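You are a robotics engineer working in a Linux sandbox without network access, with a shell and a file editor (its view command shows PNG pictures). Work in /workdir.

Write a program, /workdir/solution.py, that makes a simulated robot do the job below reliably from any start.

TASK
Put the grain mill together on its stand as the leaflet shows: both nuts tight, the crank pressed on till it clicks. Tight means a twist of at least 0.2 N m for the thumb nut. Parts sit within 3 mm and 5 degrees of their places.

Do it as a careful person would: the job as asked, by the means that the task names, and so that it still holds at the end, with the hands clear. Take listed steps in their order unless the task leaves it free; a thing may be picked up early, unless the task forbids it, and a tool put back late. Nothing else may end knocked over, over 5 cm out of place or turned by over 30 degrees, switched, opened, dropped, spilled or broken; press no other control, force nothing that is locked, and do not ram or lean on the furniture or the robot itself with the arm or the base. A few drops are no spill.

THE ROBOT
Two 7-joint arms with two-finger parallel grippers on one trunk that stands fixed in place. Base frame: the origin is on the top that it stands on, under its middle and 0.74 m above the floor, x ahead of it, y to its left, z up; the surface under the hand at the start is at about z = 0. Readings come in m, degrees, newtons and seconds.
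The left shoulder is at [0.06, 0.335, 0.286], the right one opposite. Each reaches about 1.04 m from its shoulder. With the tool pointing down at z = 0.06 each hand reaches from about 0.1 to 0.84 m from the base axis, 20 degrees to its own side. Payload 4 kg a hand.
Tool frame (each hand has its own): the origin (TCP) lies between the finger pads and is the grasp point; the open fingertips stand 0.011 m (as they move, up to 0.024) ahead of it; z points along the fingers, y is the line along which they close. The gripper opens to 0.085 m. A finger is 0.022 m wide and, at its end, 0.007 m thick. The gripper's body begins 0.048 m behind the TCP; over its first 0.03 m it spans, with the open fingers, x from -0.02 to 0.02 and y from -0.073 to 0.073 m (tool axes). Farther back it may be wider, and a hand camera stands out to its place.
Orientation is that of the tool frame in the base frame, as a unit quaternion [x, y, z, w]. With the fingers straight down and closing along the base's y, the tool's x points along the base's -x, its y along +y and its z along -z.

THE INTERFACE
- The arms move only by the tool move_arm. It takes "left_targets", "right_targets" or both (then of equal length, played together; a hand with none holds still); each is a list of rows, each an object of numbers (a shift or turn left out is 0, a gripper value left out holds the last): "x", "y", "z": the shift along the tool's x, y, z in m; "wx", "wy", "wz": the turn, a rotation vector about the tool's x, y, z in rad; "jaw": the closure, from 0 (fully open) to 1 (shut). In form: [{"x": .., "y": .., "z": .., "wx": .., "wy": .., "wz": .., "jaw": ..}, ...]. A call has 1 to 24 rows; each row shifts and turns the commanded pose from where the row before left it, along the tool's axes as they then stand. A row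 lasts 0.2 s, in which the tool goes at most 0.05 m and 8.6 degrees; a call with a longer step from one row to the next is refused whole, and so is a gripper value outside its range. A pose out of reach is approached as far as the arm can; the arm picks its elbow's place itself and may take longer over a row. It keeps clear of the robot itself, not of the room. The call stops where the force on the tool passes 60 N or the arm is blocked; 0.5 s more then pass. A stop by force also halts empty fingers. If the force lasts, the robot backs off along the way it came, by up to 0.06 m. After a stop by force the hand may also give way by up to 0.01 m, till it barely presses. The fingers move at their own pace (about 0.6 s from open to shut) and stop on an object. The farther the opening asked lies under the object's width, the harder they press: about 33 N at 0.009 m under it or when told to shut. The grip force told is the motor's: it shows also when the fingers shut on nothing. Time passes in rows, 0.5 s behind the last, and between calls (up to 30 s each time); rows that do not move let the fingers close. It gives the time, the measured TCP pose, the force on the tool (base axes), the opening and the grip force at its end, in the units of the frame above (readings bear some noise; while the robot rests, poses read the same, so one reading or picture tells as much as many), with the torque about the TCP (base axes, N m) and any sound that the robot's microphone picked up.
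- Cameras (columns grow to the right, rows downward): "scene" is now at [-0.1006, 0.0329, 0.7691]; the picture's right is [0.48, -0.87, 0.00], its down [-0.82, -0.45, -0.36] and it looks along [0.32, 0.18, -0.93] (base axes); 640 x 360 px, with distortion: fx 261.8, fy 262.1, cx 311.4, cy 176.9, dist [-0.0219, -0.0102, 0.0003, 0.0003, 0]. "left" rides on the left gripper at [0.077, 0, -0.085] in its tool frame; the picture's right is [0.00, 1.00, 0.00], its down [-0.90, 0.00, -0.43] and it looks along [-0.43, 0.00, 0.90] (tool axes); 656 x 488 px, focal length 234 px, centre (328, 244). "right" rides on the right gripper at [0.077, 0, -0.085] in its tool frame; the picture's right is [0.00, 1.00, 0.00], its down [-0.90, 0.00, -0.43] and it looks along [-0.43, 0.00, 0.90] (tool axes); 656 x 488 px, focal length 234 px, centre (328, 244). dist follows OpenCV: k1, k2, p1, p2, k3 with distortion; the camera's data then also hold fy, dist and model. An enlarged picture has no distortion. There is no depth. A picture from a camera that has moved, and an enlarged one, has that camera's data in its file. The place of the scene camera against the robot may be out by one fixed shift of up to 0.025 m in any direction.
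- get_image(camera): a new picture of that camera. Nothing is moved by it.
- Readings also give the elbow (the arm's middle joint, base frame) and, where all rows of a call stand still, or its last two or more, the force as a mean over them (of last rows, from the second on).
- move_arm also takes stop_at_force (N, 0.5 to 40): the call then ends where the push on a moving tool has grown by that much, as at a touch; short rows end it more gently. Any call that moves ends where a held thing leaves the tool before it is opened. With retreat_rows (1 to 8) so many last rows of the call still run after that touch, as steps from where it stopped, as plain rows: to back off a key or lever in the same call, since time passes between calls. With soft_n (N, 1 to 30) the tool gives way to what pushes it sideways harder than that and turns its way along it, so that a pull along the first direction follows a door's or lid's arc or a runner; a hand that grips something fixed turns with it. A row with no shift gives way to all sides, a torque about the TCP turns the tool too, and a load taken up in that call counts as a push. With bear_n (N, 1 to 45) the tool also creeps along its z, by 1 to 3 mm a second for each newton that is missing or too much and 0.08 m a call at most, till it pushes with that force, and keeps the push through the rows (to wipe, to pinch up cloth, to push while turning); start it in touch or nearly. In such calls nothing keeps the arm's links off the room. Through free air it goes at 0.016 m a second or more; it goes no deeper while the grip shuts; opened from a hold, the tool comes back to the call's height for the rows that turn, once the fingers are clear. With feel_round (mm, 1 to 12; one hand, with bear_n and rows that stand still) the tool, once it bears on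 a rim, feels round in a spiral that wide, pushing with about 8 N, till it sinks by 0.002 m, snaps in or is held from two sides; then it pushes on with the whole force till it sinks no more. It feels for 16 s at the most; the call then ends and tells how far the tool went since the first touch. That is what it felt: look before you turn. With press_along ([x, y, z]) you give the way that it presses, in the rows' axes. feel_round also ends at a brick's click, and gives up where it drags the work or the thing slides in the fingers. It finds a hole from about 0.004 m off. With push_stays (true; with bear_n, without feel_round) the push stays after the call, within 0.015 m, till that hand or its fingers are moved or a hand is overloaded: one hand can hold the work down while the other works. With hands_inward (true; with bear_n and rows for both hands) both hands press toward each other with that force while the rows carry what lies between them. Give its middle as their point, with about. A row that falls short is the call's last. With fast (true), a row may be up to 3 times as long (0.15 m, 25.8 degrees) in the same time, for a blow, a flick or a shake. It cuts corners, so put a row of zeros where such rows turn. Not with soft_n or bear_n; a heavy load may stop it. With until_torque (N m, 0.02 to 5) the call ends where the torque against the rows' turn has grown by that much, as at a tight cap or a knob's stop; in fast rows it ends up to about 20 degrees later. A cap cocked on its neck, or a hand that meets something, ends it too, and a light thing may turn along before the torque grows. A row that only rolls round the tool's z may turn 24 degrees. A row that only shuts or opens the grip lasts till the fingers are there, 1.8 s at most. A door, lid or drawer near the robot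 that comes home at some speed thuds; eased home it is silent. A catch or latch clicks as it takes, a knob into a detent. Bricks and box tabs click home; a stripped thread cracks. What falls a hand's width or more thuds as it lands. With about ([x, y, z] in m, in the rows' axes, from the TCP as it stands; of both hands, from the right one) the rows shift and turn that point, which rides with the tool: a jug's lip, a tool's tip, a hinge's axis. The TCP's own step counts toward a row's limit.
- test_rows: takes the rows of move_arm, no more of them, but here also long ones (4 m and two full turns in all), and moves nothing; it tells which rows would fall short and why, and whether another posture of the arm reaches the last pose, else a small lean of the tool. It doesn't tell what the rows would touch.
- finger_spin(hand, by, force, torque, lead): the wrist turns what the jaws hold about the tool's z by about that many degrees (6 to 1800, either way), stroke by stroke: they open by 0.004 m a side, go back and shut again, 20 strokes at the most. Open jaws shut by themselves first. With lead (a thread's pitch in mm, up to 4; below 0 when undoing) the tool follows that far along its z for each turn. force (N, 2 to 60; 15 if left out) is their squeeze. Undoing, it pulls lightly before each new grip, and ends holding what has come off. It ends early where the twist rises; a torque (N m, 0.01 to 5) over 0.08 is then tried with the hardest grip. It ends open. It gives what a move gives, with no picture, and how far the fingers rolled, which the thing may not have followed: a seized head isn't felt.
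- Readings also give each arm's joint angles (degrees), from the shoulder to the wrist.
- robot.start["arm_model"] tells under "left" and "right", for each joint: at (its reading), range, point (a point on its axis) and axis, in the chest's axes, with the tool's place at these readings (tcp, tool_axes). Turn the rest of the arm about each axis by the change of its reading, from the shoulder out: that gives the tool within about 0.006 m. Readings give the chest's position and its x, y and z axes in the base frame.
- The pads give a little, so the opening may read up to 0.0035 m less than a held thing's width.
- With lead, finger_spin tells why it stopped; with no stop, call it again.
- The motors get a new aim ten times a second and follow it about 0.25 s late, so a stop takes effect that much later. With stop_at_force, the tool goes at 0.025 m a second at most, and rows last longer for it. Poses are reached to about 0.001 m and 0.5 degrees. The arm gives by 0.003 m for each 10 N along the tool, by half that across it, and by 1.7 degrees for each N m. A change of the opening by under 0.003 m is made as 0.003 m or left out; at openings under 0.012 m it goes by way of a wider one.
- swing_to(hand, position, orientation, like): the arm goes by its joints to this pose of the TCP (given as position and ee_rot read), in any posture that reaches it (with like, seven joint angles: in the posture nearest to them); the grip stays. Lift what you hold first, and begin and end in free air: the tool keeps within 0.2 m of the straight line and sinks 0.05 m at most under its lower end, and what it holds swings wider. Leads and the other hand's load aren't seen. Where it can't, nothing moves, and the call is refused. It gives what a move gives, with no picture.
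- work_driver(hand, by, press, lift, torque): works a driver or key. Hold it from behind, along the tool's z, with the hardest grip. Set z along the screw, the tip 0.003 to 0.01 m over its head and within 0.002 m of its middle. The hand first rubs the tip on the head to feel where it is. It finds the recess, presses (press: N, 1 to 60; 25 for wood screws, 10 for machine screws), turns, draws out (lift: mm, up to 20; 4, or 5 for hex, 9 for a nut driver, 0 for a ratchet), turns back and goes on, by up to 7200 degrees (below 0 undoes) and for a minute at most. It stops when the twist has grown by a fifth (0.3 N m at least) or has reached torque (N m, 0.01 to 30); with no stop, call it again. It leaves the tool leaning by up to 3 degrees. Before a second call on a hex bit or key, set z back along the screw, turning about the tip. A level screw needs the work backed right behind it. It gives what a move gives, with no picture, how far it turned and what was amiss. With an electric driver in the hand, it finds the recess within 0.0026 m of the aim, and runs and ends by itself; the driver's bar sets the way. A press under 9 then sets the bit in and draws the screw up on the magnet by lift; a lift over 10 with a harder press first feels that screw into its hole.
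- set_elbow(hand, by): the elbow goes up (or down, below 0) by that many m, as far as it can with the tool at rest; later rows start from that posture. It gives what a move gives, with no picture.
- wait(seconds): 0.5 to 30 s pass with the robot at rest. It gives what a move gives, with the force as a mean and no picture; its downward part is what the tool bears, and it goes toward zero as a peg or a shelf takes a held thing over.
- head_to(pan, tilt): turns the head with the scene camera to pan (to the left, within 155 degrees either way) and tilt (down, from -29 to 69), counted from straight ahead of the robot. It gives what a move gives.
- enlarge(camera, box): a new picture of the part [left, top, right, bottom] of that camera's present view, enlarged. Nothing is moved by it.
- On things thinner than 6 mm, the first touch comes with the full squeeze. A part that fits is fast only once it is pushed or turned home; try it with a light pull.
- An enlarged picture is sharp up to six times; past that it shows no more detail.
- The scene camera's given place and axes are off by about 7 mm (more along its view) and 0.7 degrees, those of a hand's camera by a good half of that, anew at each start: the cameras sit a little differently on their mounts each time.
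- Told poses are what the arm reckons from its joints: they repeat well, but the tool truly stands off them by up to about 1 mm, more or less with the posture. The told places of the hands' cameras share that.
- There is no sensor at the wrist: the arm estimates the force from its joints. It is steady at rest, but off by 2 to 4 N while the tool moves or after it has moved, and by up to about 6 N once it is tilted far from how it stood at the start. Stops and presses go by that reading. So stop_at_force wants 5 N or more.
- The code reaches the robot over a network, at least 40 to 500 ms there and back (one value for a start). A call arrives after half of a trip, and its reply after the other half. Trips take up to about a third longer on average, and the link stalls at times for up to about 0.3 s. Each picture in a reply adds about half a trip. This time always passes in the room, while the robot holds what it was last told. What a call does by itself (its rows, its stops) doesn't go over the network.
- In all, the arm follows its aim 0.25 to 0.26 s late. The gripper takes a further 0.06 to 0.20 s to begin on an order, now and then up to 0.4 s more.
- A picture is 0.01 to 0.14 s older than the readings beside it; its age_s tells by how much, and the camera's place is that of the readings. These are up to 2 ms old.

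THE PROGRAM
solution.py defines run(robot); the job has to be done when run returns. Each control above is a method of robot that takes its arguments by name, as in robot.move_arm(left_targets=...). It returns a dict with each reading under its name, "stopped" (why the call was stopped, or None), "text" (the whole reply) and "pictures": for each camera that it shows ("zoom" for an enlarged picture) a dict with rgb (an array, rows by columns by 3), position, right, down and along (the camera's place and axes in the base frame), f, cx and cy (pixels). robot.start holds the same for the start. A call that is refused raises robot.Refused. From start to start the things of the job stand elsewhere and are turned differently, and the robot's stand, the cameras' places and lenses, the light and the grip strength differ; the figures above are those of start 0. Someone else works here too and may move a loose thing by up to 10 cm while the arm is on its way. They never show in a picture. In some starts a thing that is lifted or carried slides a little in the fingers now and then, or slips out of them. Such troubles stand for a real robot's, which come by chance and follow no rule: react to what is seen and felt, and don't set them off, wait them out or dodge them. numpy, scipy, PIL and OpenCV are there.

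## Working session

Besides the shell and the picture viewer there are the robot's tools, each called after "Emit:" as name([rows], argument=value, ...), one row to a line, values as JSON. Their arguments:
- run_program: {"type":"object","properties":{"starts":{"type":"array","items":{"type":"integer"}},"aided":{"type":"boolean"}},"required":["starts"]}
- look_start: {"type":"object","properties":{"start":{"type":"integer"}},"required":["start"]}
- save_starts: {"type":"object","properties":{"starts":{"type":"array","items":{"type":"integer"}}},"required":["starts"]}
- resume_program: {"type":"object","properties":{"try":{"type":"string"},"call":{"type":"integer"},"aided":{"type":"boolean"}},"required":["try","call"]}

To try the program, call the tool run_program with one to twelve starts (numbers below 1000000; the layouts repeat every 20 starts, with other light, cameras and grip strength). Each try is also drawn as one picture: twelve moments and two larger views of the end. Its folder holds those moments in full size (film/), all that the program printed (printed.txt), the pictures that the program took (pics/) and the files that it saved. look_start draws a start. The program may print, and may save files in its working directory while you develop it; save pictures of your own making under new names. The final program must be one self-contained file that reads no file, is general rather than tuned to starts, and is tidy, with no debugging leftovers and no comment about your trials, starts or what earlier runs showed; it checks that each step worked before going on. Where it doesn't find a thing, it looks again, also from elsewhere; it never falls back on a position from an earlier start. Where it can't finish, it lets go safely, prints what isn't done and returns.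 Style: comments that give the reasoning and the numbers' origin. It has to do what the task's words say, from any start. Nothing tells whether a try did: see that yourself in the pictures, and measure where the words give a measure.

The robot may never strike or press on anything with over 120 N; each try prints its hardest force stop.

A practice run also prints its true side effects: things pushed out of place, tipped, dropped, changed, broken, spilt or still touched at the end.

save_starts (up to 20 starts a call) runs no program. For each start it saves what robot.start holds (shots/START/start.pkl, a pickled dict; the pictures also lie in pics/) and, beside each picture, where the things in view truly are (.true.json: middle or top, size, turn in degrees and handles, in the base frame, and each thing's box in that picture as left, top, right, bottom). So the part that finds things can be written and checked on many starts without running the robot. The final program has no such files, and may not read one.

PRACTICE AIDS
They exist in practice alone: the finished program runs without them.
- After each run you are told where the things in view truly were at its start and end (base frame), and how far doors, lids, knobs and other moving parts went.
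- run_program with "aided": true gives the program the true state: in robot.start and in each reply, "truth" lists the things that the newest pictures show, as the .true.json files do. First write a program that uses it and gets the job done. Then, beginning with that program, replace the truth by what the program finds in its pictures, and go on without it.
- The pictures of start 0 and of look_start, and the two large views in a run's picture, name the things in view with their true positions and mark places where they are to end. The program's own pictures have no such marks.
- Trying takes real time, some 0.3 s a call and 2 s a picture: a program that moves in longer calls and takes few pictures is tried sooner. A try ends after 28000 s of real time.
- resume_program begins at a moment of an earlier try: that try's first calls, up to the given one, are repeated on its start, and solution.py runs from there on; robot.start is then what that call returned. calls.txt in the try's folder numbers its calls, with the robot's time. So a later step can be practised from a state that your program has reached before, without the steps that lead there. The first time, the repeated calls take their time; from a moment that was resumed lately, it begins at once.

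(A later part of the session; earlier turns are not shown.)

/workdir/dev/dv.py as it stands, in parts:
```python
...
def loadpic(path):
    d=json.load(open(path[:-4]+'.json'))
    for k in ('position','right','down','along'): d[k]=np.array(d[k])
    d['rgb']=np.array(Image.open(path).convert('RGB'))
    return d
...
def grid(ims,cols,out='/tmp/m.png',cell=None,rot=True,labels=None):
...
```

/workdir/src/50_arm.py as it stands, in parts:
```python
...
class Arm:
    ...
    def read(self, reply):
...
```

View /tmp/m.png

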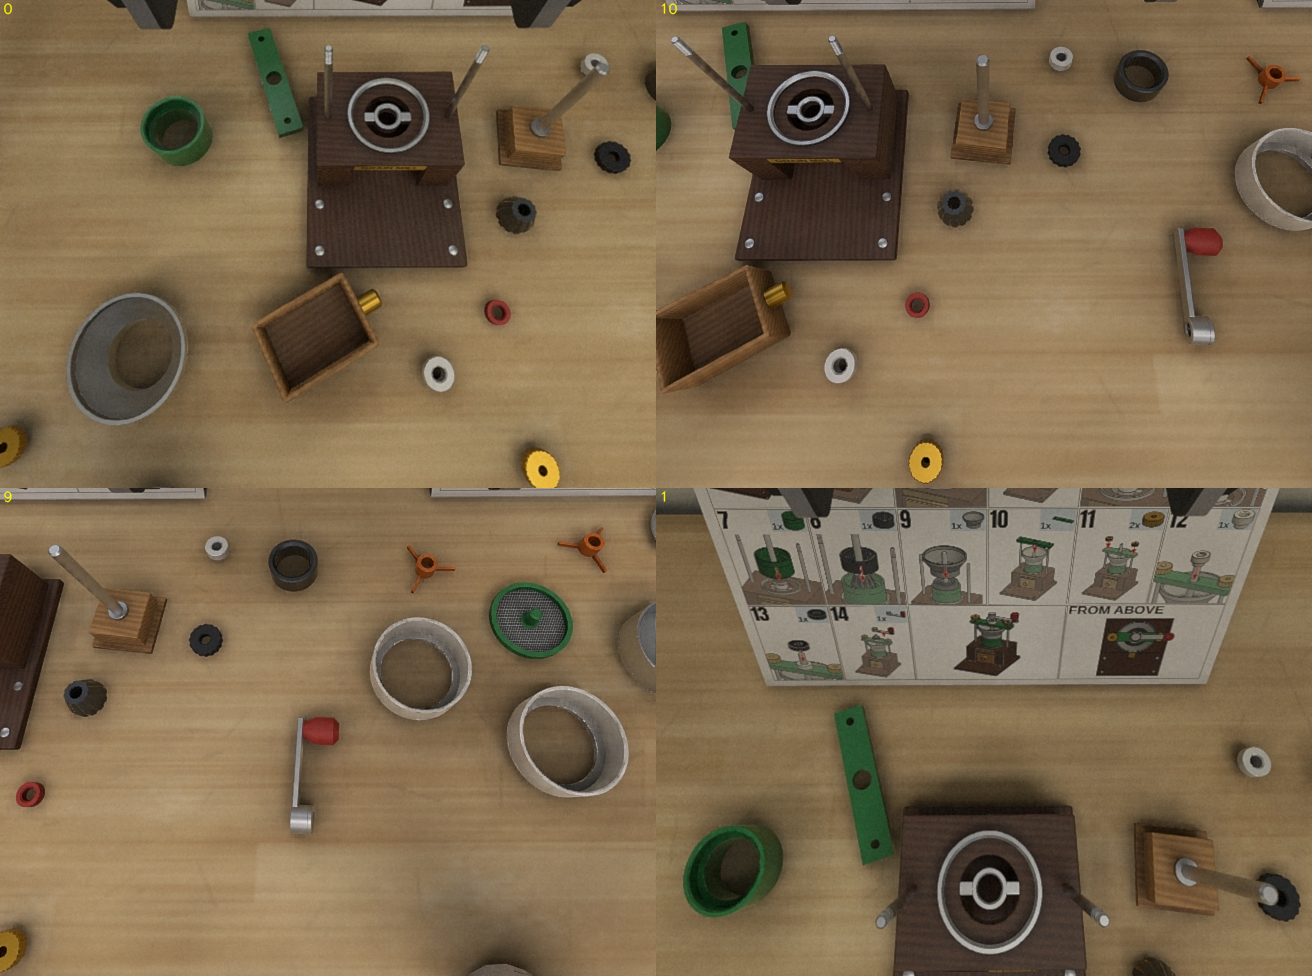

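Emit:
run_program(starts=[10,11,12,13,14,15,16,17,18,19])

```text
start 10: the program ran to its end; ended at 86 s after 47 calls; force stops 0; side effects: none; picture: runs/009_start10/film.png
truly, at the start (base frame, m): flour bin middle [0.181, 0.092, 0.023], turned -44.0 degrees; bush middle [0.46, -0.088, 0.009], turned 98.0 degrees; spindle middle [0.33, -0.243, 0.081], turned -127.0 degrees; spacer middle [0.187, -0.3, 0.005], turned 43.0 degrees; cone burr middle [0.18, -0.028, 0.013], turned -1.0 degrees; burr housing middle [0.189, 0.23, 0.019], turned 100.0 degrees; ring burr middle [0.207, -0.406, 0.012], turned 138.0 degrees; hopper middle [0.381, 0.092, 0.023], turned -17.0 degrees; bridge middle [0.498, 0.266, 0.005], turned -56.0 degrees; bush middle [0.251, -0.108, 0.01], turned -75.0 degrees; setting ring middle [0.463, -0.38, 0.005], turned -35.0 degrees; thumb nut middle [0.371, 0.178, 0.007], turned 79.0 degrees; thumb nut middle [0.206, -0.132, 0.007], turned -79.0 degrees; crank middle [0.436, -0.229, 0.012], turned 137.0 degrees; grain mill leaflet middle [0.634, -0.05, 0.133], turned -90.0 degrees; sieve frame middle [0.33, -0.485, 0.02], turned -90.0 degrees
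truly, at the end (base frame, m): flour bin middle [0.181, 0.092, 0.023], turned -44.0 degrees; bush middle [0.46, -0.088, 0.009], turned 98.0 degrees; spindle middle [0.33, -0.243, 0.081], turned -127.0 degrees; spacer middle [0.187, -0.3, 0.005], turned 43.0 degrees; cone burr middle [0.18, -0.028, 0.013], turned -1.0 degrees; burr housing middle [0.189, 0.23, 0.019], turned 100.0 degrees; ring burr middle [0.207, -0.406, 0.012], turned 138.0 degrees; hopper middle [0.381, 0.092, 0.023], turned -17.0 degrees; bridge middle [0.498, 0.266, 0.005], turned -56.0 degrees; bush middle [0.251, -0.108, 0.01], turned -75.0 degrees; setting ring middle [0.463, -0.38, 0.005], turned -35.0 degrees; thumb nut middle [0.371, 0.178, 0.007], turned 79.0 degrees; thumb nut middle [0.206, -0.132, 0.007], turned -79.0 degrees; crank middle [0.436, -0.229, 0.012], turned 137.0 degrees; long bolt middle [0.31, 0.395, 0.083], turned -90.0 degrees; long bolt middle [0.265, 0.395, 0.083], turned -90.0 degrees

start 11: the program ran to its end; ended at 91 s after 47 calls; force stops 0; side effects: none; picture: runs/009_start11/film.png
truly, at the start (base frame, m): flour bin middle [0.194, 0.21, 0.023], turned -51.0 degrees; bush middle [0.49, 0.119, 0.009], turned 119.0 degrees; spindle middle [0.346, -0.084, 0.081], turned -53.0 degrees; spacer middle [0.103, 0.124, 0.005], turned 173.0 degrees; cone burr middle [0.208, 0.021, 0.013], turned 98.0 degrees; burr housing middle [0.224, 0.35, 0.019], turned 88.0 degrees; ring burr middle [0.523, -0.2, 0.012], turned -163.0 degrees; hopper middle [0.347, 0.383, 0.023], turned -120.0 degrees; bridge middle [0.452, 0.253, 0.005], turned -171.0 degrees; bush middle [0.268, -0.023, 0.009], turned 59.0 degrees; setting ring middle [0.198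, -0.05, 0.005], turned 96.0 degrees; thumb nut middle [0.194, 0.075, 0.007], turned -16.0 degrees; thumb nut middle [0.126, -0.103, 0.007], turned 74.0 degrees; crank middle [0.348, -0.254, 0.012], turned -3.0 degrees; grain mill leaflet middle [0.641, 0.137, 0.133], turned -91.0 degrees; spindle holder middle [0.346, -0.084, 0.015], turned -53.0 degrees
truly, at the end (base frame, m): flour bin middle [0.194, 0.21, 0.023], turned -51.0 degrees; bush middle [0.49, 0.119, 0.009], turned 119.0 degrees; spindle middle [0.346, -0.084, 0.081], turned -53.0 degrees; spacer middle [0.103, 0.124, 0.005], turned 173.0 degrees; cone burr middle [0.208, 0.021, 0.013], turned 98.0 degrees; burr housing middle [0.224, 0.35, 0.019], turned 88.0 degrees; ring burr middle [0.523, -0.2, 0.012], turned -163.0 degrees; hopper middle [0.347, 0.383, 0.023], turned -120.0 degrees; bridge middle [0.452, 0.253, 0.005], turned -171.0 degrees; bush middle [0.268, -0.023, 0.009], turned 59.0 degrees; setting ring middle [0.198, -0.05, 0.005], turned 96.0 degrees; thumb nut middle [0.194, 0.075, 0.007], turned -16.0 degrees; thumb nut middle [0.126, -0.103, 0.007], turned 74.0 degrees; crank middle [0.348, -0.254, 0.012], turned -3.0 degrees; long bolt middle [0.31, 0.545, 0.083], turned -90.0 degrees; long bolt middle [0.265, 0.545, 0.083], turned -90.0 degrees

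start 12: the program ran to its end; ended at 90 s after 47 calls; force stops 0; side effects: none; picture: runs/009_start12/film.png
truly, at the start (base frame, m): flour bin middle [0.121, 0.044, 0.023], turned 132.0 degrees; bush middle [0.153, -0.247, 0.009], turned 154.0 degrees; spindle middle [0.342, -0.291, 0.081], turned -90.0 degrees; spacer middle [0.203, -0.24, 0.005], turned -127.0 degrees; cone burr middle [0.263, -0.229, 0.013], turned 115.0 degrees; burr housing middle [0.134, 0.215, 0.019], turned 104.0 degrees; ring burr middle [0.469, -0.336, 0.012], turned -6.0 degrees; hopper middle [0.292, 0.162, 0.023], turned 0.0 degrees; bridge middle [0.445, 0.154, 0.005], turned -99.0 degrees; bush middle [0.257, -0.407, 0.009], turned -2.0 degrees; setting ring middle [0.121, -0.119, 0.005], turned 106.0 degrees; thumb nut middle [0.353, 0.068, 0.007], turned 111.0 degrees; thumb nut middle [0.329, -0.206, 0.007], turned 112.0 degrees; crank middle [0.417, -0.16, 0.012], turned 40.0 degrees; grain mill leaflet middle [0.59, -0.02, 0.133], turned -89.0 degrees; spindle holder middle [0.342, -0.291, 0.015], turned -90.0 degrees
truly, at the end (base frame, m): flour bin middle [0.121, 0.044, 0.023], turned 132.0 degrees; bush middle [0.153, -0.247, 0.009], turned 154.0 degrees; spindle middle [0.342, -0.291, 0.081], turned -90.0 degrees; spacer middle [0.203, -0.24, 0.005], turned -127.0 degrees; cone burr middle [0.263, -0.229, 0.013], turned 115.0 degrees; burr housing middle [0.134, 0.215, 0.019], turned 104.0 degrees; ring burr middle [0.469, -0.336, 0.012], turned -6.0 degrees; hopper middle [0.292, 0.162, 0.023], turned 0.0 degrees; bridge middle [0.445, 0.154, 0.005], turned -99.0 degrees; bush middle [0.257, -0.407, 0.009], turned -2.0 degrees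; setting ring middle [0.121, -0.119, 0.005], turned 106.0 degrees; thumb nut middle [0.353, 0.068, 0.007], turned 111.0 degrees; thumb nut middle [0.329, -0.206, 0.007], turned 112.0 degrees; crank middle [0.417, -0.16, 0.012], turned 40.0 degrees; long bolt middle [0.26, 0.395, 0.083], turned -90.0 degrees; docker handle middle [0.372, 0.395, 0.078], turned -90.0 degrees

start 13: the program ran to its end; ended at 98 s after 47 calls; force stops 0; side effects: none; picture: runs/009_start13/film.png
truly, at the start (base frame, m): flour bin middle [0.17, 0.102, 0.023], turned 132.0 degrees; bush middle [0.431, -0.051, 0.009], turned 109.0 degrees; spindle middle [0.38, -0.121, 0.081], turned -76.0 degrees; spacer middle [0.481, 0.075, 0.005], turned 170.0 degrees; cone burr middle [0.515, -0.232, 0.013], turned -130.0 degrees; burr housing middle [0.193, 0.282, 0.019], turned 62.0 degrees; ring burr middle [0.238, -0.071, 0.012], turned -53.0 degrees; hopper middle [0.469, 0.345, 0.023], turned -170.0 degrees; bridge middle [0.457, 0.195, 0.005], turned -71.0 degrees; bush middle [0.162, -0.057, 0.009], turned 139.0 degrees; setting ring middle [0.235, -0.187, 0.005], turned 87.0 degrees; thumb nut middle [0.283, 0.272, 0.007], turned -15.0 degrees; thumb nut middle [0.198, 0.007, 0.007], turned -15.0 degrees; crank middle [0.335, 0.274, 0.012], turned 92.0 degrees; spindle holder middle [0.38, -0.121, 0.015], turned -76.0 degrees; grain mill leaflet middle [0.626, 0.033, 0.133], turned -86.0 degrees
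truly, at the end (base frame, m): flour bin middle [0.17, 0.102, 0.023], turned 132.0 degrees; bush middle [0.431, -0.051, 0.009], turned 109.0 degrees; spindle middle [0.38, -0.121, 0.081], turned -76.0 degrees; spacer middle [0.481, 0.075, 0.005], turned 170.0 degrees; cone burr middle [0.515, -0.232, 0.013], turned -130.0 degrees; burr housing middle [0.193, 0.282, 0.019], turned 62.0 degrees; ring burr middle [0.238, -0.071, 0.012], turned -53.0 degrees; hopper middle [0.469, 0.345, 0.023], turned -170.0 degrees; bridge middle [0.457, 0.195, 0.005], turned -71.0 degrees; bush middle [0.162, -0.057, 0.009], turned 139.0 degrees; setting ring middle [0.235, -0.187, 0.005], turned 87.0 degrees; thumb nut middle [0.283, 0.272, 0.007], turned -15.0 degrees; thumb nut middle [0.198, 0.007, 0.007], turned -15.0 degrees; crank middle [0.335, 0.274, 0.012], turned 92.0 degrees; long bolt middle [0.31, 0.495, 0.083], turned -90.0 degrees; long bolt middle [0.265, 0.495, 0.083], turned -90.0 degrees

start 14: the program ran to its end; ended at 83 s after 47 calls; force stops 0; side effects: none; picture: runs/009_start14/film.png
truly, at the start (base frame, m): flour bin middle [0.273, 0.314, 0.023], turned 75.0 degrees; bush middle [0.135, 0.234, 0.009], turned 34.0 degrees; spindle middle [0.351, -0.078, 0.081], turned -96.0 degrees; spacer middle [0.452, 0.178, 0.005], turned 180.0 degrees; cone burr middle [0.102, 0.02, 0.013], turned 140.0 degrees; burr housing middle [0.265, 0.437, 0.019], turned -149.0 degrees; ring burr middle [0.525, -0.142, 0.012], turned 159.0 degrees; hopper middle [0.385, 0.482, 0.023], turned 173.0 degrees; bridge middle [0.464, 0.293, 0.005], turned 52.0 degrees; bush middle [0.461, -0.083, 0.009], turned -14.0 degrees; setting ring middle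 [0.344, -0.198, 0.005], turned -157.0 degrees; thumb nut middle [0.217, 0.18, 0.007], turned 150.0 degrees; thumb nut middle [0.214, -0.135, 0.007], turned -85.0 degrees; crank middle [0.2, -0.006, 0.012], turned -41.0 degrees; spindle holder middle [0.351, -0.078, 0.015], turned -96.0 degrees; grain mill leaflet middle [0.641, 0.194, 0.133], turned -90.0 degrees
truly, at the end (base frame, m): flour bin middle [0.273, 0.314, 0.023], turned 75.0 degrees; bush middle [0.135, 0.234, 0.009], turned 34.0 degrees; spindle middle [0.351, -0.078, 0.081], turned -96.0 degrees; spacer middle [0.452, 0.178, 0.005], turned 180.0 degrees; cone burr middle [0.102, 0.02, 0.013], turned 140.0 degrees; burr housing middle [0.265, 0.437, 0.019], turned -149.0 degrees; ring burr middle [0.525, -0.142, 0.012], turned 159.0 degrees; hopper middle [0.385, 0.482, 0.023], turned 173.0 degrees; bridge middle [0.464, 0.293, 0.005], turned 52.0 degrees; bush middle [0.461, -0.083, 0.009], turned -14.0 degrees; setting ring middle [0.344, -0.198, 0.005], turned -157.0 degrees; thumb nut middle [0.217, 0.18, 0.007], turned 150.0 degrees; thumb nut middle [0.214, -0.135, 0.007], turned -85.0 degrees; crank middle [0.2, -0.006, 0.012], turned -41.0 degrees; long bolt middle [0.31, 0.595, 0.083], turned -90.0 degrees; long bolt middle [0.265, 0.595, 0.083], turned -90.0 degrees

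start 15: the program ran to its end; ended at 89 s after 47 calls; force stops 0; side effects: none; picture: runs/009_start15/film.png
truly, at the start (base frame, m): flour bin middle [0.298, 0.219, 0.023], turned -76.0 degrees; bush middle [0.23, -0.126, 0.009], turned 144.0 degrees; spindle middle [0.472, -0.172, 0.081], turned -88.0 degrees; spacer middle [0.403, -0.074, 0.005], turned -114.0 degrees; cone burr middle [0.139, -0.166, 0.013], turned 1.0 degrees; burr housing middle [0.31, 0.321, 0.019], turned -19.0 degrees; ring burr middle [0.373, -0.219, 0.012], turned -23.0 degrees; hopper middle [0.443, 0.24, 0.023], turned 20.0 degrees; bridge middle [0.13, 0.21, 0.005], turned -68.0 degrees; bush middle [0.456, -0.026, 0.009], turned 85.0 degrees; setting ring middle [0.284, -0.133, 0.005], turned 122.0 degrees; thumb nut middle [0.468, 0.033, 0.007], turned -131.0 degrees; thumb nut middle [0.302, -0.063, 0.007], turned 67.0 degrees; crank middle [0.167, 0.02, 0.012], turned -123.0 degrees; spindle holder middle [0.472, -0.172, 0.015], turned -88.0 degrees; grain mill leaflet middle [0.618, -0.014, 0.133], turned -90.0 degrees
truly, at the end (base frame, m): flour bin middle [0.298, 0.219, 0.023], turned -76.0 degrees; bush middle [0.23, -0.126, 0.009], turned 144.0 degrees; spindle middle [0.472, -0.172, 0.081], turned -88.0 degrees; spacer middle [0.403, -0.074, 0.005], turned -114.0 degrees; cone burr middle [0.139, -0.166, 0.013], turned 1.0 degrees; burr housing middle [0.31, 0.321, 0.019], turned -19.0 degrees; ring burr middle [0.373, -0.219, 0.012], turned -23.0 degrees; hopper middle [0.443, 0.24, 0.023], turned 20.0 degrees; bridge middle [0.13, 0.21, 0.005], turned -68.0 degrees; bush middle [0.456, -0.026, 0.009], turned 85.0 degrees; setting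 ring middle [0.284, -0.133, 0.005], turned 122.0 degrees; thumb nut middle [0.468, 0.033, 0.007], turned -131.0 degrees; thumb nut middle [0.302, -0.063, 0.007], turned 67.0 degrees; crank middle [0.167, 0.02, 0.012], turned -123.0 degrees; long bolt middle [0.31, 0.495, 0.083], turned -90.0 degrees; long bolt middle [0.265, 0.495, 0.083], turned -90.0 degrees

start 16: the program ran to its end; ended at 90 s after 47 calls; force stops 0; side effects: none; picture: runs/009_start16/film.png
truly, at the start (base frame, m): flour bin middle [0.437, 0.228, 0.023], turned -32.0 degrees; bush middle [0.474, -0.292, 0.009], turned 113.0 degrees; spindle middle [0.394, -0.284, 0.081], turned -129.0 degrees; spacer middle [0.192, -0.074, 0.005], turned -168.0 degrees; cone burr middle [0.458, -0.186, 0.013], turned -2.0 degrees; burr housing middle [0.146, 0.018, 0.019], turned 151.0 degrees; ring burr middle [0.332, -0.183, 0.012], turned -20.0 degrees; hopper middle [0.159, 0.178, 0.023], turned -144.0 degrees; bridge middle [0.495, 0.076, 0.005], turned 102.0 degrees; bush middle [0.107, -0.098, 0.009], turned 100.0 degrees; setting ring middle [0.398, 0.093, 0.005], turned -43.0 degrees; thumb nut middle [0.235, 0.036, 0.007], turned 135.0 degrees; thumb nut middle [0.499, -0.084, 0.007], turned 42.0 degrees; crank middle [0.209, -0.392, 0.012], turned -109.0 degrees; docker handle middle [0.422, 0.395, 0.078], turned -90.0 degrees; grain mill leaflet middle [0.634, -0.05, 0.133], turned -90.0 degrees
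truly, at the end (base frame, m): flour bin middle [0.437, 0.228, 0.023], turned -32.0 degrees; bush middle [0.474, -0.292, 0.009], turned 113.0 degrees; spindle middle [0.394, -0.284, 0.081], turned -129.0 degrees; spacer middle [0.192, -0.074, 0.005], turned -168.0 degrees; cone burr middle [0.458, -0.186, 0.013], turned -2.0 degrees; burr housing middle [0.146, 0.018, 0.019], turned 151.0 degrees; ring burr middle [0.332, -0.183, 0.012], turned -20.0 degrees; hopper middle [0.159, 0.178, 0.023], turned -144.0 degrees; bridge middle [0.495, 0.076, 0.005], turned 102.0 degrees; bush middle [0.107, -0.098, 0.009], turned 100.0 degrees; setting ring middle [0.398, 0.093, 0.005], turned -43.0 degrees; thumb nut middle [0.235, 0.036, 0.007], turned 135.0 degrees; thumb nut middle [0.499, -0.084, 0.007], turned 42.0 degrees; crank middle [0.209, -0.392, 0.012], turned -109.0 degrees; long bolt middle [0.31, 0.395, 0.083], turned -90.0 degrees; long bolt middle [0.265, 0.395, 0.083], turned -90.0 degrees

start 17: the program ran to its end; ended at 90 s after 47 calls; force stops 0; side effects: none; picture: runs/009_start17/film.png
truly, at the start (base frame, m): flour bin middle [0.375, 0.197, 0.023], turned -120.0 degrees; bush middle [0.37, -0.266, 0.009], turned 102.0 degrees; spindle middle [0.428, -0.162, 0.081], turned -54.0 degrees; spacer middle [0.255, -0.049, 0.005], turned 179.0 degrees; cone burr middle [0.216, 0.084, 0.013], turned 171.0 degrees; burr housing middle [0.274, 0.306, 0.019], turned 95.0 degrees; ring burr middle [0.466, -0.071, 0.012], turned -72.0 degrees; hopper middle [0.396, 0.312, 0.023], turned -91.0 degrees; bridge middle [0.2, 0.183, 0.005], turned 137.0 degrees; bush middle [0.482, 0.03, 0.009], turned -1.0 degrees; setting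 ring middle [0.338, -0.201, 0.005], turned 179.0 degrees; thumb nut middle [0.389, -0.069, 0.007], turned -147.0 degrees; thumb nut middle [0.236, -0.212, 0.007], turned -80.0 degrees; crank middle [0.201, -0.133, 0.012], turned 169.0 degrees; spindle holder middle [0.428, -0.162, 0.015], turned -54.0 degrees; grain mill leaflet middle [0.638, 0.137, 0.133], turned -91.0 degrees
truly, at the end (base frame, m): flour bin middle [0.375, 0.197, 0.023], turned -120.0 degrees; bush middle [0.37, -0.266, 0.009], turned 102.0 degrees; spindle middle [0.428, -0.162, 0.081], turned -54.0 degrees; spacer middle [0.255, -0.049, 0.005], turned 179.0 degrees; cone burr middle [0.216, 0.084, 0.013], turned 171.0 degrees; burr housing middle [0.274, 0.306, 0.019], turned 95.0 degrees; ring burr middle [0.466, -0.071, 0.012], turned -72.0 degrees; hopper middle [0.396, 0.312, 0.023], turned -91.0 degrees; bridge middle [0.2, 0.183, 0.005], turned 137.0 degrees; bush middle [0.482, 0.03, 0.009], turned -1.0 degrees; setting ring middle [0.338, -0.201, 0.005], turned 179.0 degrees; thumb nut middle [0.389, -0.069, 0.007], turned -147.0 degrees; thumb nut middle [0.236, -0.212, 0.007], turned -80.0 degrees; crank middle [0.201, -0.133, 0.012], turned 169.0 degrees; long bolt middle [0.31, 0.495, 0.083], turned -90.0 degrees; long bolt middle [0.265, 0.495, 0.083], turned -90.0 degrees

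start 18: the program ran to its end; ended at 114 s after 47 calls; force stops 0; side effects: none; picture: runs/009_start18/film.png
truly, at the start (base frame, m): flour bin middle [0.223, 0.039, 0.023], turned 79.0 degrees; bush middle [0.478, 0.045, 0.009], turned 25.0 degrees; spindle middle [0.392, -0.12, 0.081], turned -90.0 degrees; spacer middle [0.198, 0.337, 0.005], turned 9.0 degrees; cone burr middle [0.471, -0.08, 0.013], turned -178.0 degrees; burr housing middle [0.239, 0.497, 0.019], turned 118.0 degrees; ring burr middle [0.151, -0.153, 0.012], turned -150.0 degrees; hopper middle [0.439, 0.416, 0.023], turned -37.0 degrees; bridge middle [0.451, 0.273, 0.005], turned -31.0 degrees; bush middle [0.494, 0.117, 0.009], turned 145.0 degrees; setting ring middle [0.397, -0.016, 0.005], turned -21.0 degrees; thumb nut middle [0.285, 0.418, 0.007], turned -128.0 degrees; thumb nut middle [0.266, 0.273, 0.007], turned 73.0 degrees; crank middle [0.256, -0.094, 0.012], turned -81.0 degrees; spindle holder middle [0.392, -0.12, 0.015], turned -90.0 degrees; docker handle middle [0.422, 0.595, 0.078], turned -90.0 degrees
truly, at the end (base frame, m): flour bin middle [0.223, 0.039, 0.023], turned 79.0 degrees; bush middle [0.478, 0.045, 0.009], turned 25.0 degrees; spindle middle [0.392, -0.12, 0.081], turned -90.0 degrees; spacer middle [0.198, 0.337, 0.005], turned 9.0 degrees; cone burr middle [0.471, -0.08, 0.013], turned -178.0 degrees; burr housing middle [0.239, 0.497, 0.019], turned 118.0 degrees; ring burr middle [0.151, -0.153, 0.012], turned -150.0 degrees; hopper middle [0.439, 0.416, 0.023], turned -37.0 degrees; bridge middle [0.451, 0.273, 0.005], turned -31.0 degrees; bush middle [0.494, 0.117, 0.009], turned 145.0 degrees; setting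 ring middle [0.397, -0.016, 0.005], turned -21.0 degrees; thumb nut middle [0.285, 0.418, 0.007], turned -128.0 degrees; thumb nut middle [0.266, 0.273, 0.007], turned 73.0 degrees; crank middle [0.256, -0.094, 0.012], turned -81.0 degrees; long bolt middle [0.31, 0.595, 0.083], turned -90.0 degrees; long bolt middle [0.265, 0.595, 0.083], turned -90.0 degrees

start 19: the program ran to its end; ended at 90 s after 47 calls; force stops 0; side effects: none; picture: runs/009_start19/film.png
truly, at the start (base frame, m): flour bin middle [0.084, -0.219, 0.023], turned -73.0 degrees; bush middle [0.456, -0.2, 0.009], turned 42.0 degrees; spindle middle [0.385, -0.518, 0.081], turned -58.0 degrees; spacer middle [0.334, -0.639, 0.005], turned 152.0 degrees; cone burr middle [0.236, -0.647, 0.013], turned -39.0 degrees; burr housing middle [0.178, -0.376, 0.019], turned -148.0 degrees; ring burr middle [0.266, -0.507, 0.012], turned 101.0 degrees; hopper middle [0.482, 0.007, 0.023], turned 72.0 degrees; bridge middle [0.338, -0.098, 0.005], turned -29.0 degrees; bush middle [0.263, -0.229, 0.009], turned -104.0 degrees; setting ring middle [0.198, -0.545, 0.005], turned -43.0 degrees; thumb nut middle [0.362, -0.207, 0.007], turned -12.0 degrees; thumb nut middle [0.303, -0.566, 0.007], turned -82.0 degrees; crank middle [0.567, -0.575, 0.012], turned 145.0 degrees; docker handle middle [0.422, 0.095, 0.078], turned -90.0 degrees; spindle holder middle [0.385, -0.518, 0.015], turned -58.0 degrees
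truly, at the end (base frame, m): flour bin middle [0.084, -0.219, 0.023], turned -73.0 degrees; bush middle [0.456, -0.2, 0.009], turned 42.0 degrees; spindle middle [0.385, -0.518, 0.081], turned -58.0 degrees; burr housing middle [0.178, -0.376, 0.019], turned -148.0 degrees; ring burr middle [0.266, -0.507, 0.012], turned 101.0 degrees; hopper middle [0.482, 0.007, 0.023], turned 72.0 degrees; bridge middle [0.338, -0.098, 0.005], turned -29.0 degrees; bush middle [0.263, -0.229, 0.009], turned -104.0 degrees; setting ring middle [0.198, -0.545, 0.005], turned -43.0 degrees; thumb nut middle [0.362, -0.207, 0.007], turned -12.0 degrees; thumb nut middle [0.303, -0.566, 0.007], turned -82.0 degrees; crank middle [0.567, -0.575, 0.012], turned 145.0 degrees; long bolt middle [0.31, 0.095, 0.083], turned -90.0 degrees; long bolt middle [0.265, 0.095, 0.083], turned -90.0 degrees; docker handle middle [0.422, 0.095, 0.078], turned -90.0 degrees; bolt rack middle [0.325, 0.095, 0.035], turned -90.0 degrees
```

```bash
cd /workdir; cat > dev/show2.py <<'E'
exec(open('/workdir/dev/dv.py').read())
ims=[]
for s in range(20):
    log=pickle.load(open(glob.glob(f'runs/00[89]_start{s}/log.pkl')[0],'rb'))
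    ims.append(log[6 if s==19 else 10]['zoom']['rgb'])
grid(ims,5,cell=(328,244),labels=list(range(20)))
E
python3 dev/show2.py; df -h /workdir | tail -1; du -sh runs
```

```text
/dev/vda        252G  2.3G   79G   3% /
884M	runs
```

View /tmp/m.png

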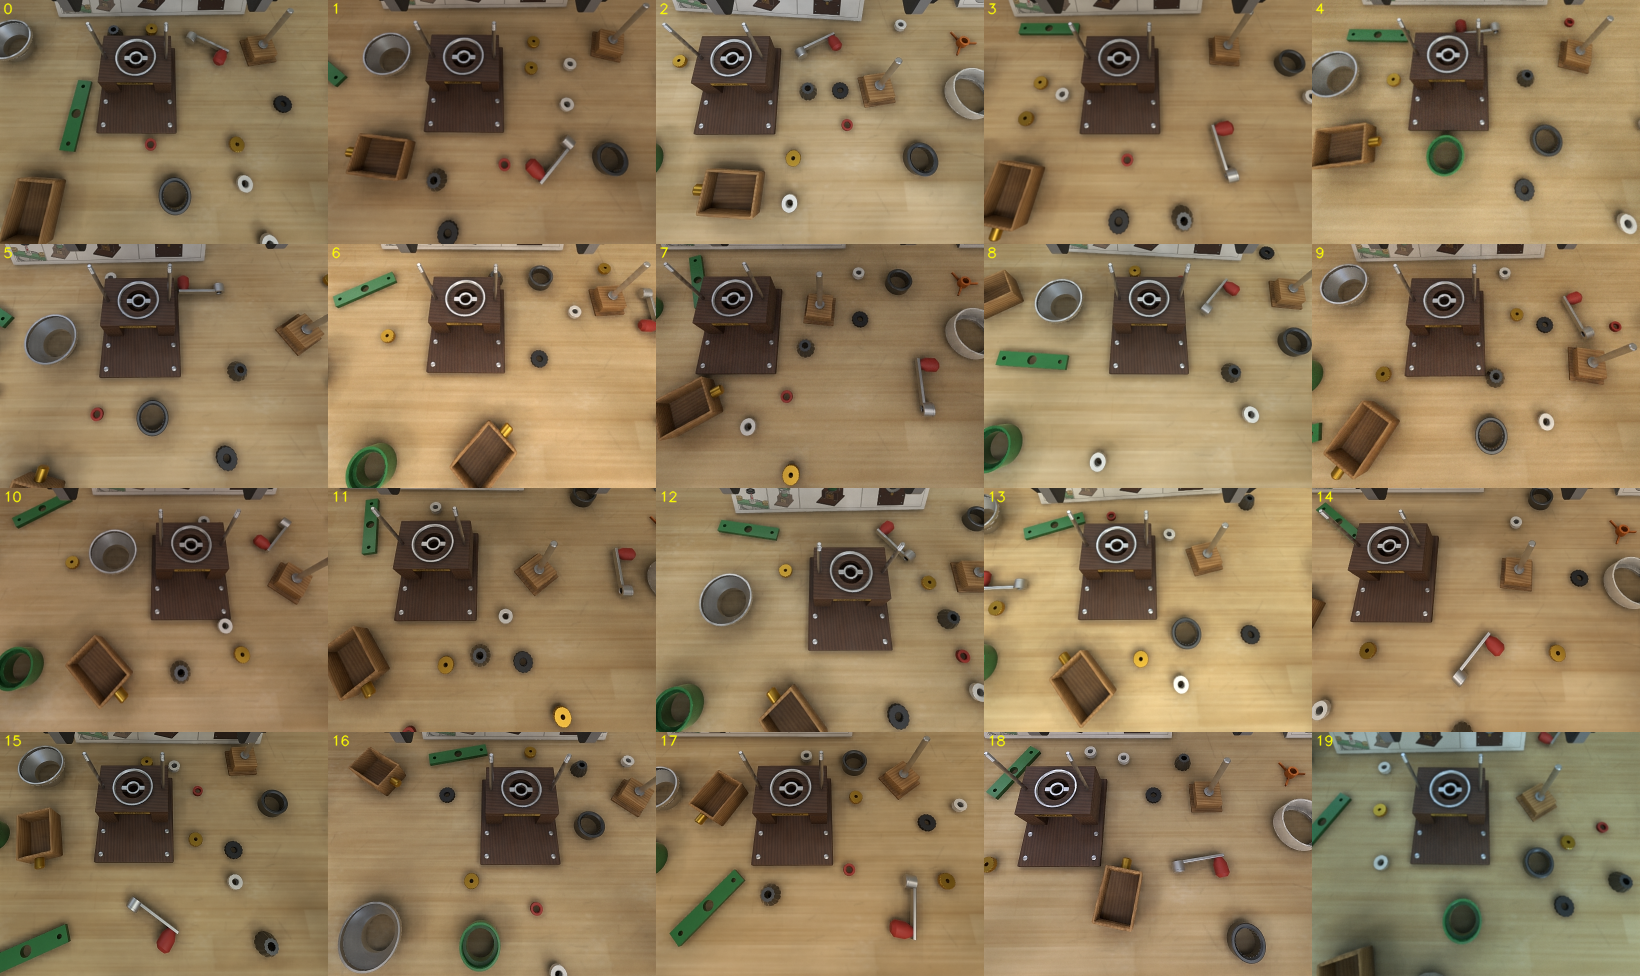

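```bash
cd /workdir; cat > /tmp/a.py <<'E'
exec(open('/workdir/dev/dv.py').read())
log=pickle.load(open('runs/007_start0/log.pkl','rb')); D={e['tag']:e for e in log}
P3='runs/003_start0/pics/'
ims=[loadpic(P3+'039_zoom.png')['rgb'],D['bin table']['pic']['rgb'],D['bin side0']['pic']['rgb'],loadpic(P3+'056_zoom.png')['rgb'],D['cone table']['pic']['rgb'],D['crank side0']['pic']['rgb']]
grid([(255*(i/255.)**0.7).astype(np.uint8) for i in ims],3,cell=(480,360))
for s in (0,7,19):
    log=pickle.load(open(glob.glob(f'runs/00[89]_start{s}/log.pkl')[0],'rb'))
    print(s,[(e['hand'][0],np.median(e['zoom']['rgb'].reshape(-1,3),0).astype(int).tolist()) for e in log])
E
python3 /tmp/a.py
```

```text
0 [('l', [138, 116, 87]), ('l', [113, 95, 71]), ('l', [124, 105, 79]), ('l', [128, 107, 79]), ('l', [128, 107, 78]), ('r', [155, 136, 100]), ('r', [163, 142, 105]), ('r', [152, 135, 101]), ('r', [153, 134, 99]), ('r', [147, 128, 92]), ('r', [137, 119, 86])]
7 [('l', [134, 111, 78]), ('l', [126, 105, 74]), ('l', [119, 99, 71]), ('l', [130, 108, 77]), ('l', [136, 113, 80]), ('r', [148, 122, 90]), ('r', [132, 109, 80]), ('r', [139, 116, 88]), ('r', [132, 109, 80]), ('r', [142, 117, 85]), ('r', [133, 110, 80])]
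19 [('l', [132, 108, 76]), ('l', [121, 98, 72]), ('l', [128, 103, 72]), ('l', [135, 110, 77]), ('l', [129, 104, 71]), ('r', [129, 130, 100]), ('r', [129, 129, 100]), ('r', [125, 126, 99]), ('r', [101, 102, 85]), ('r', [115, 115, 90]), ('r', [122, 122, 96])]
```

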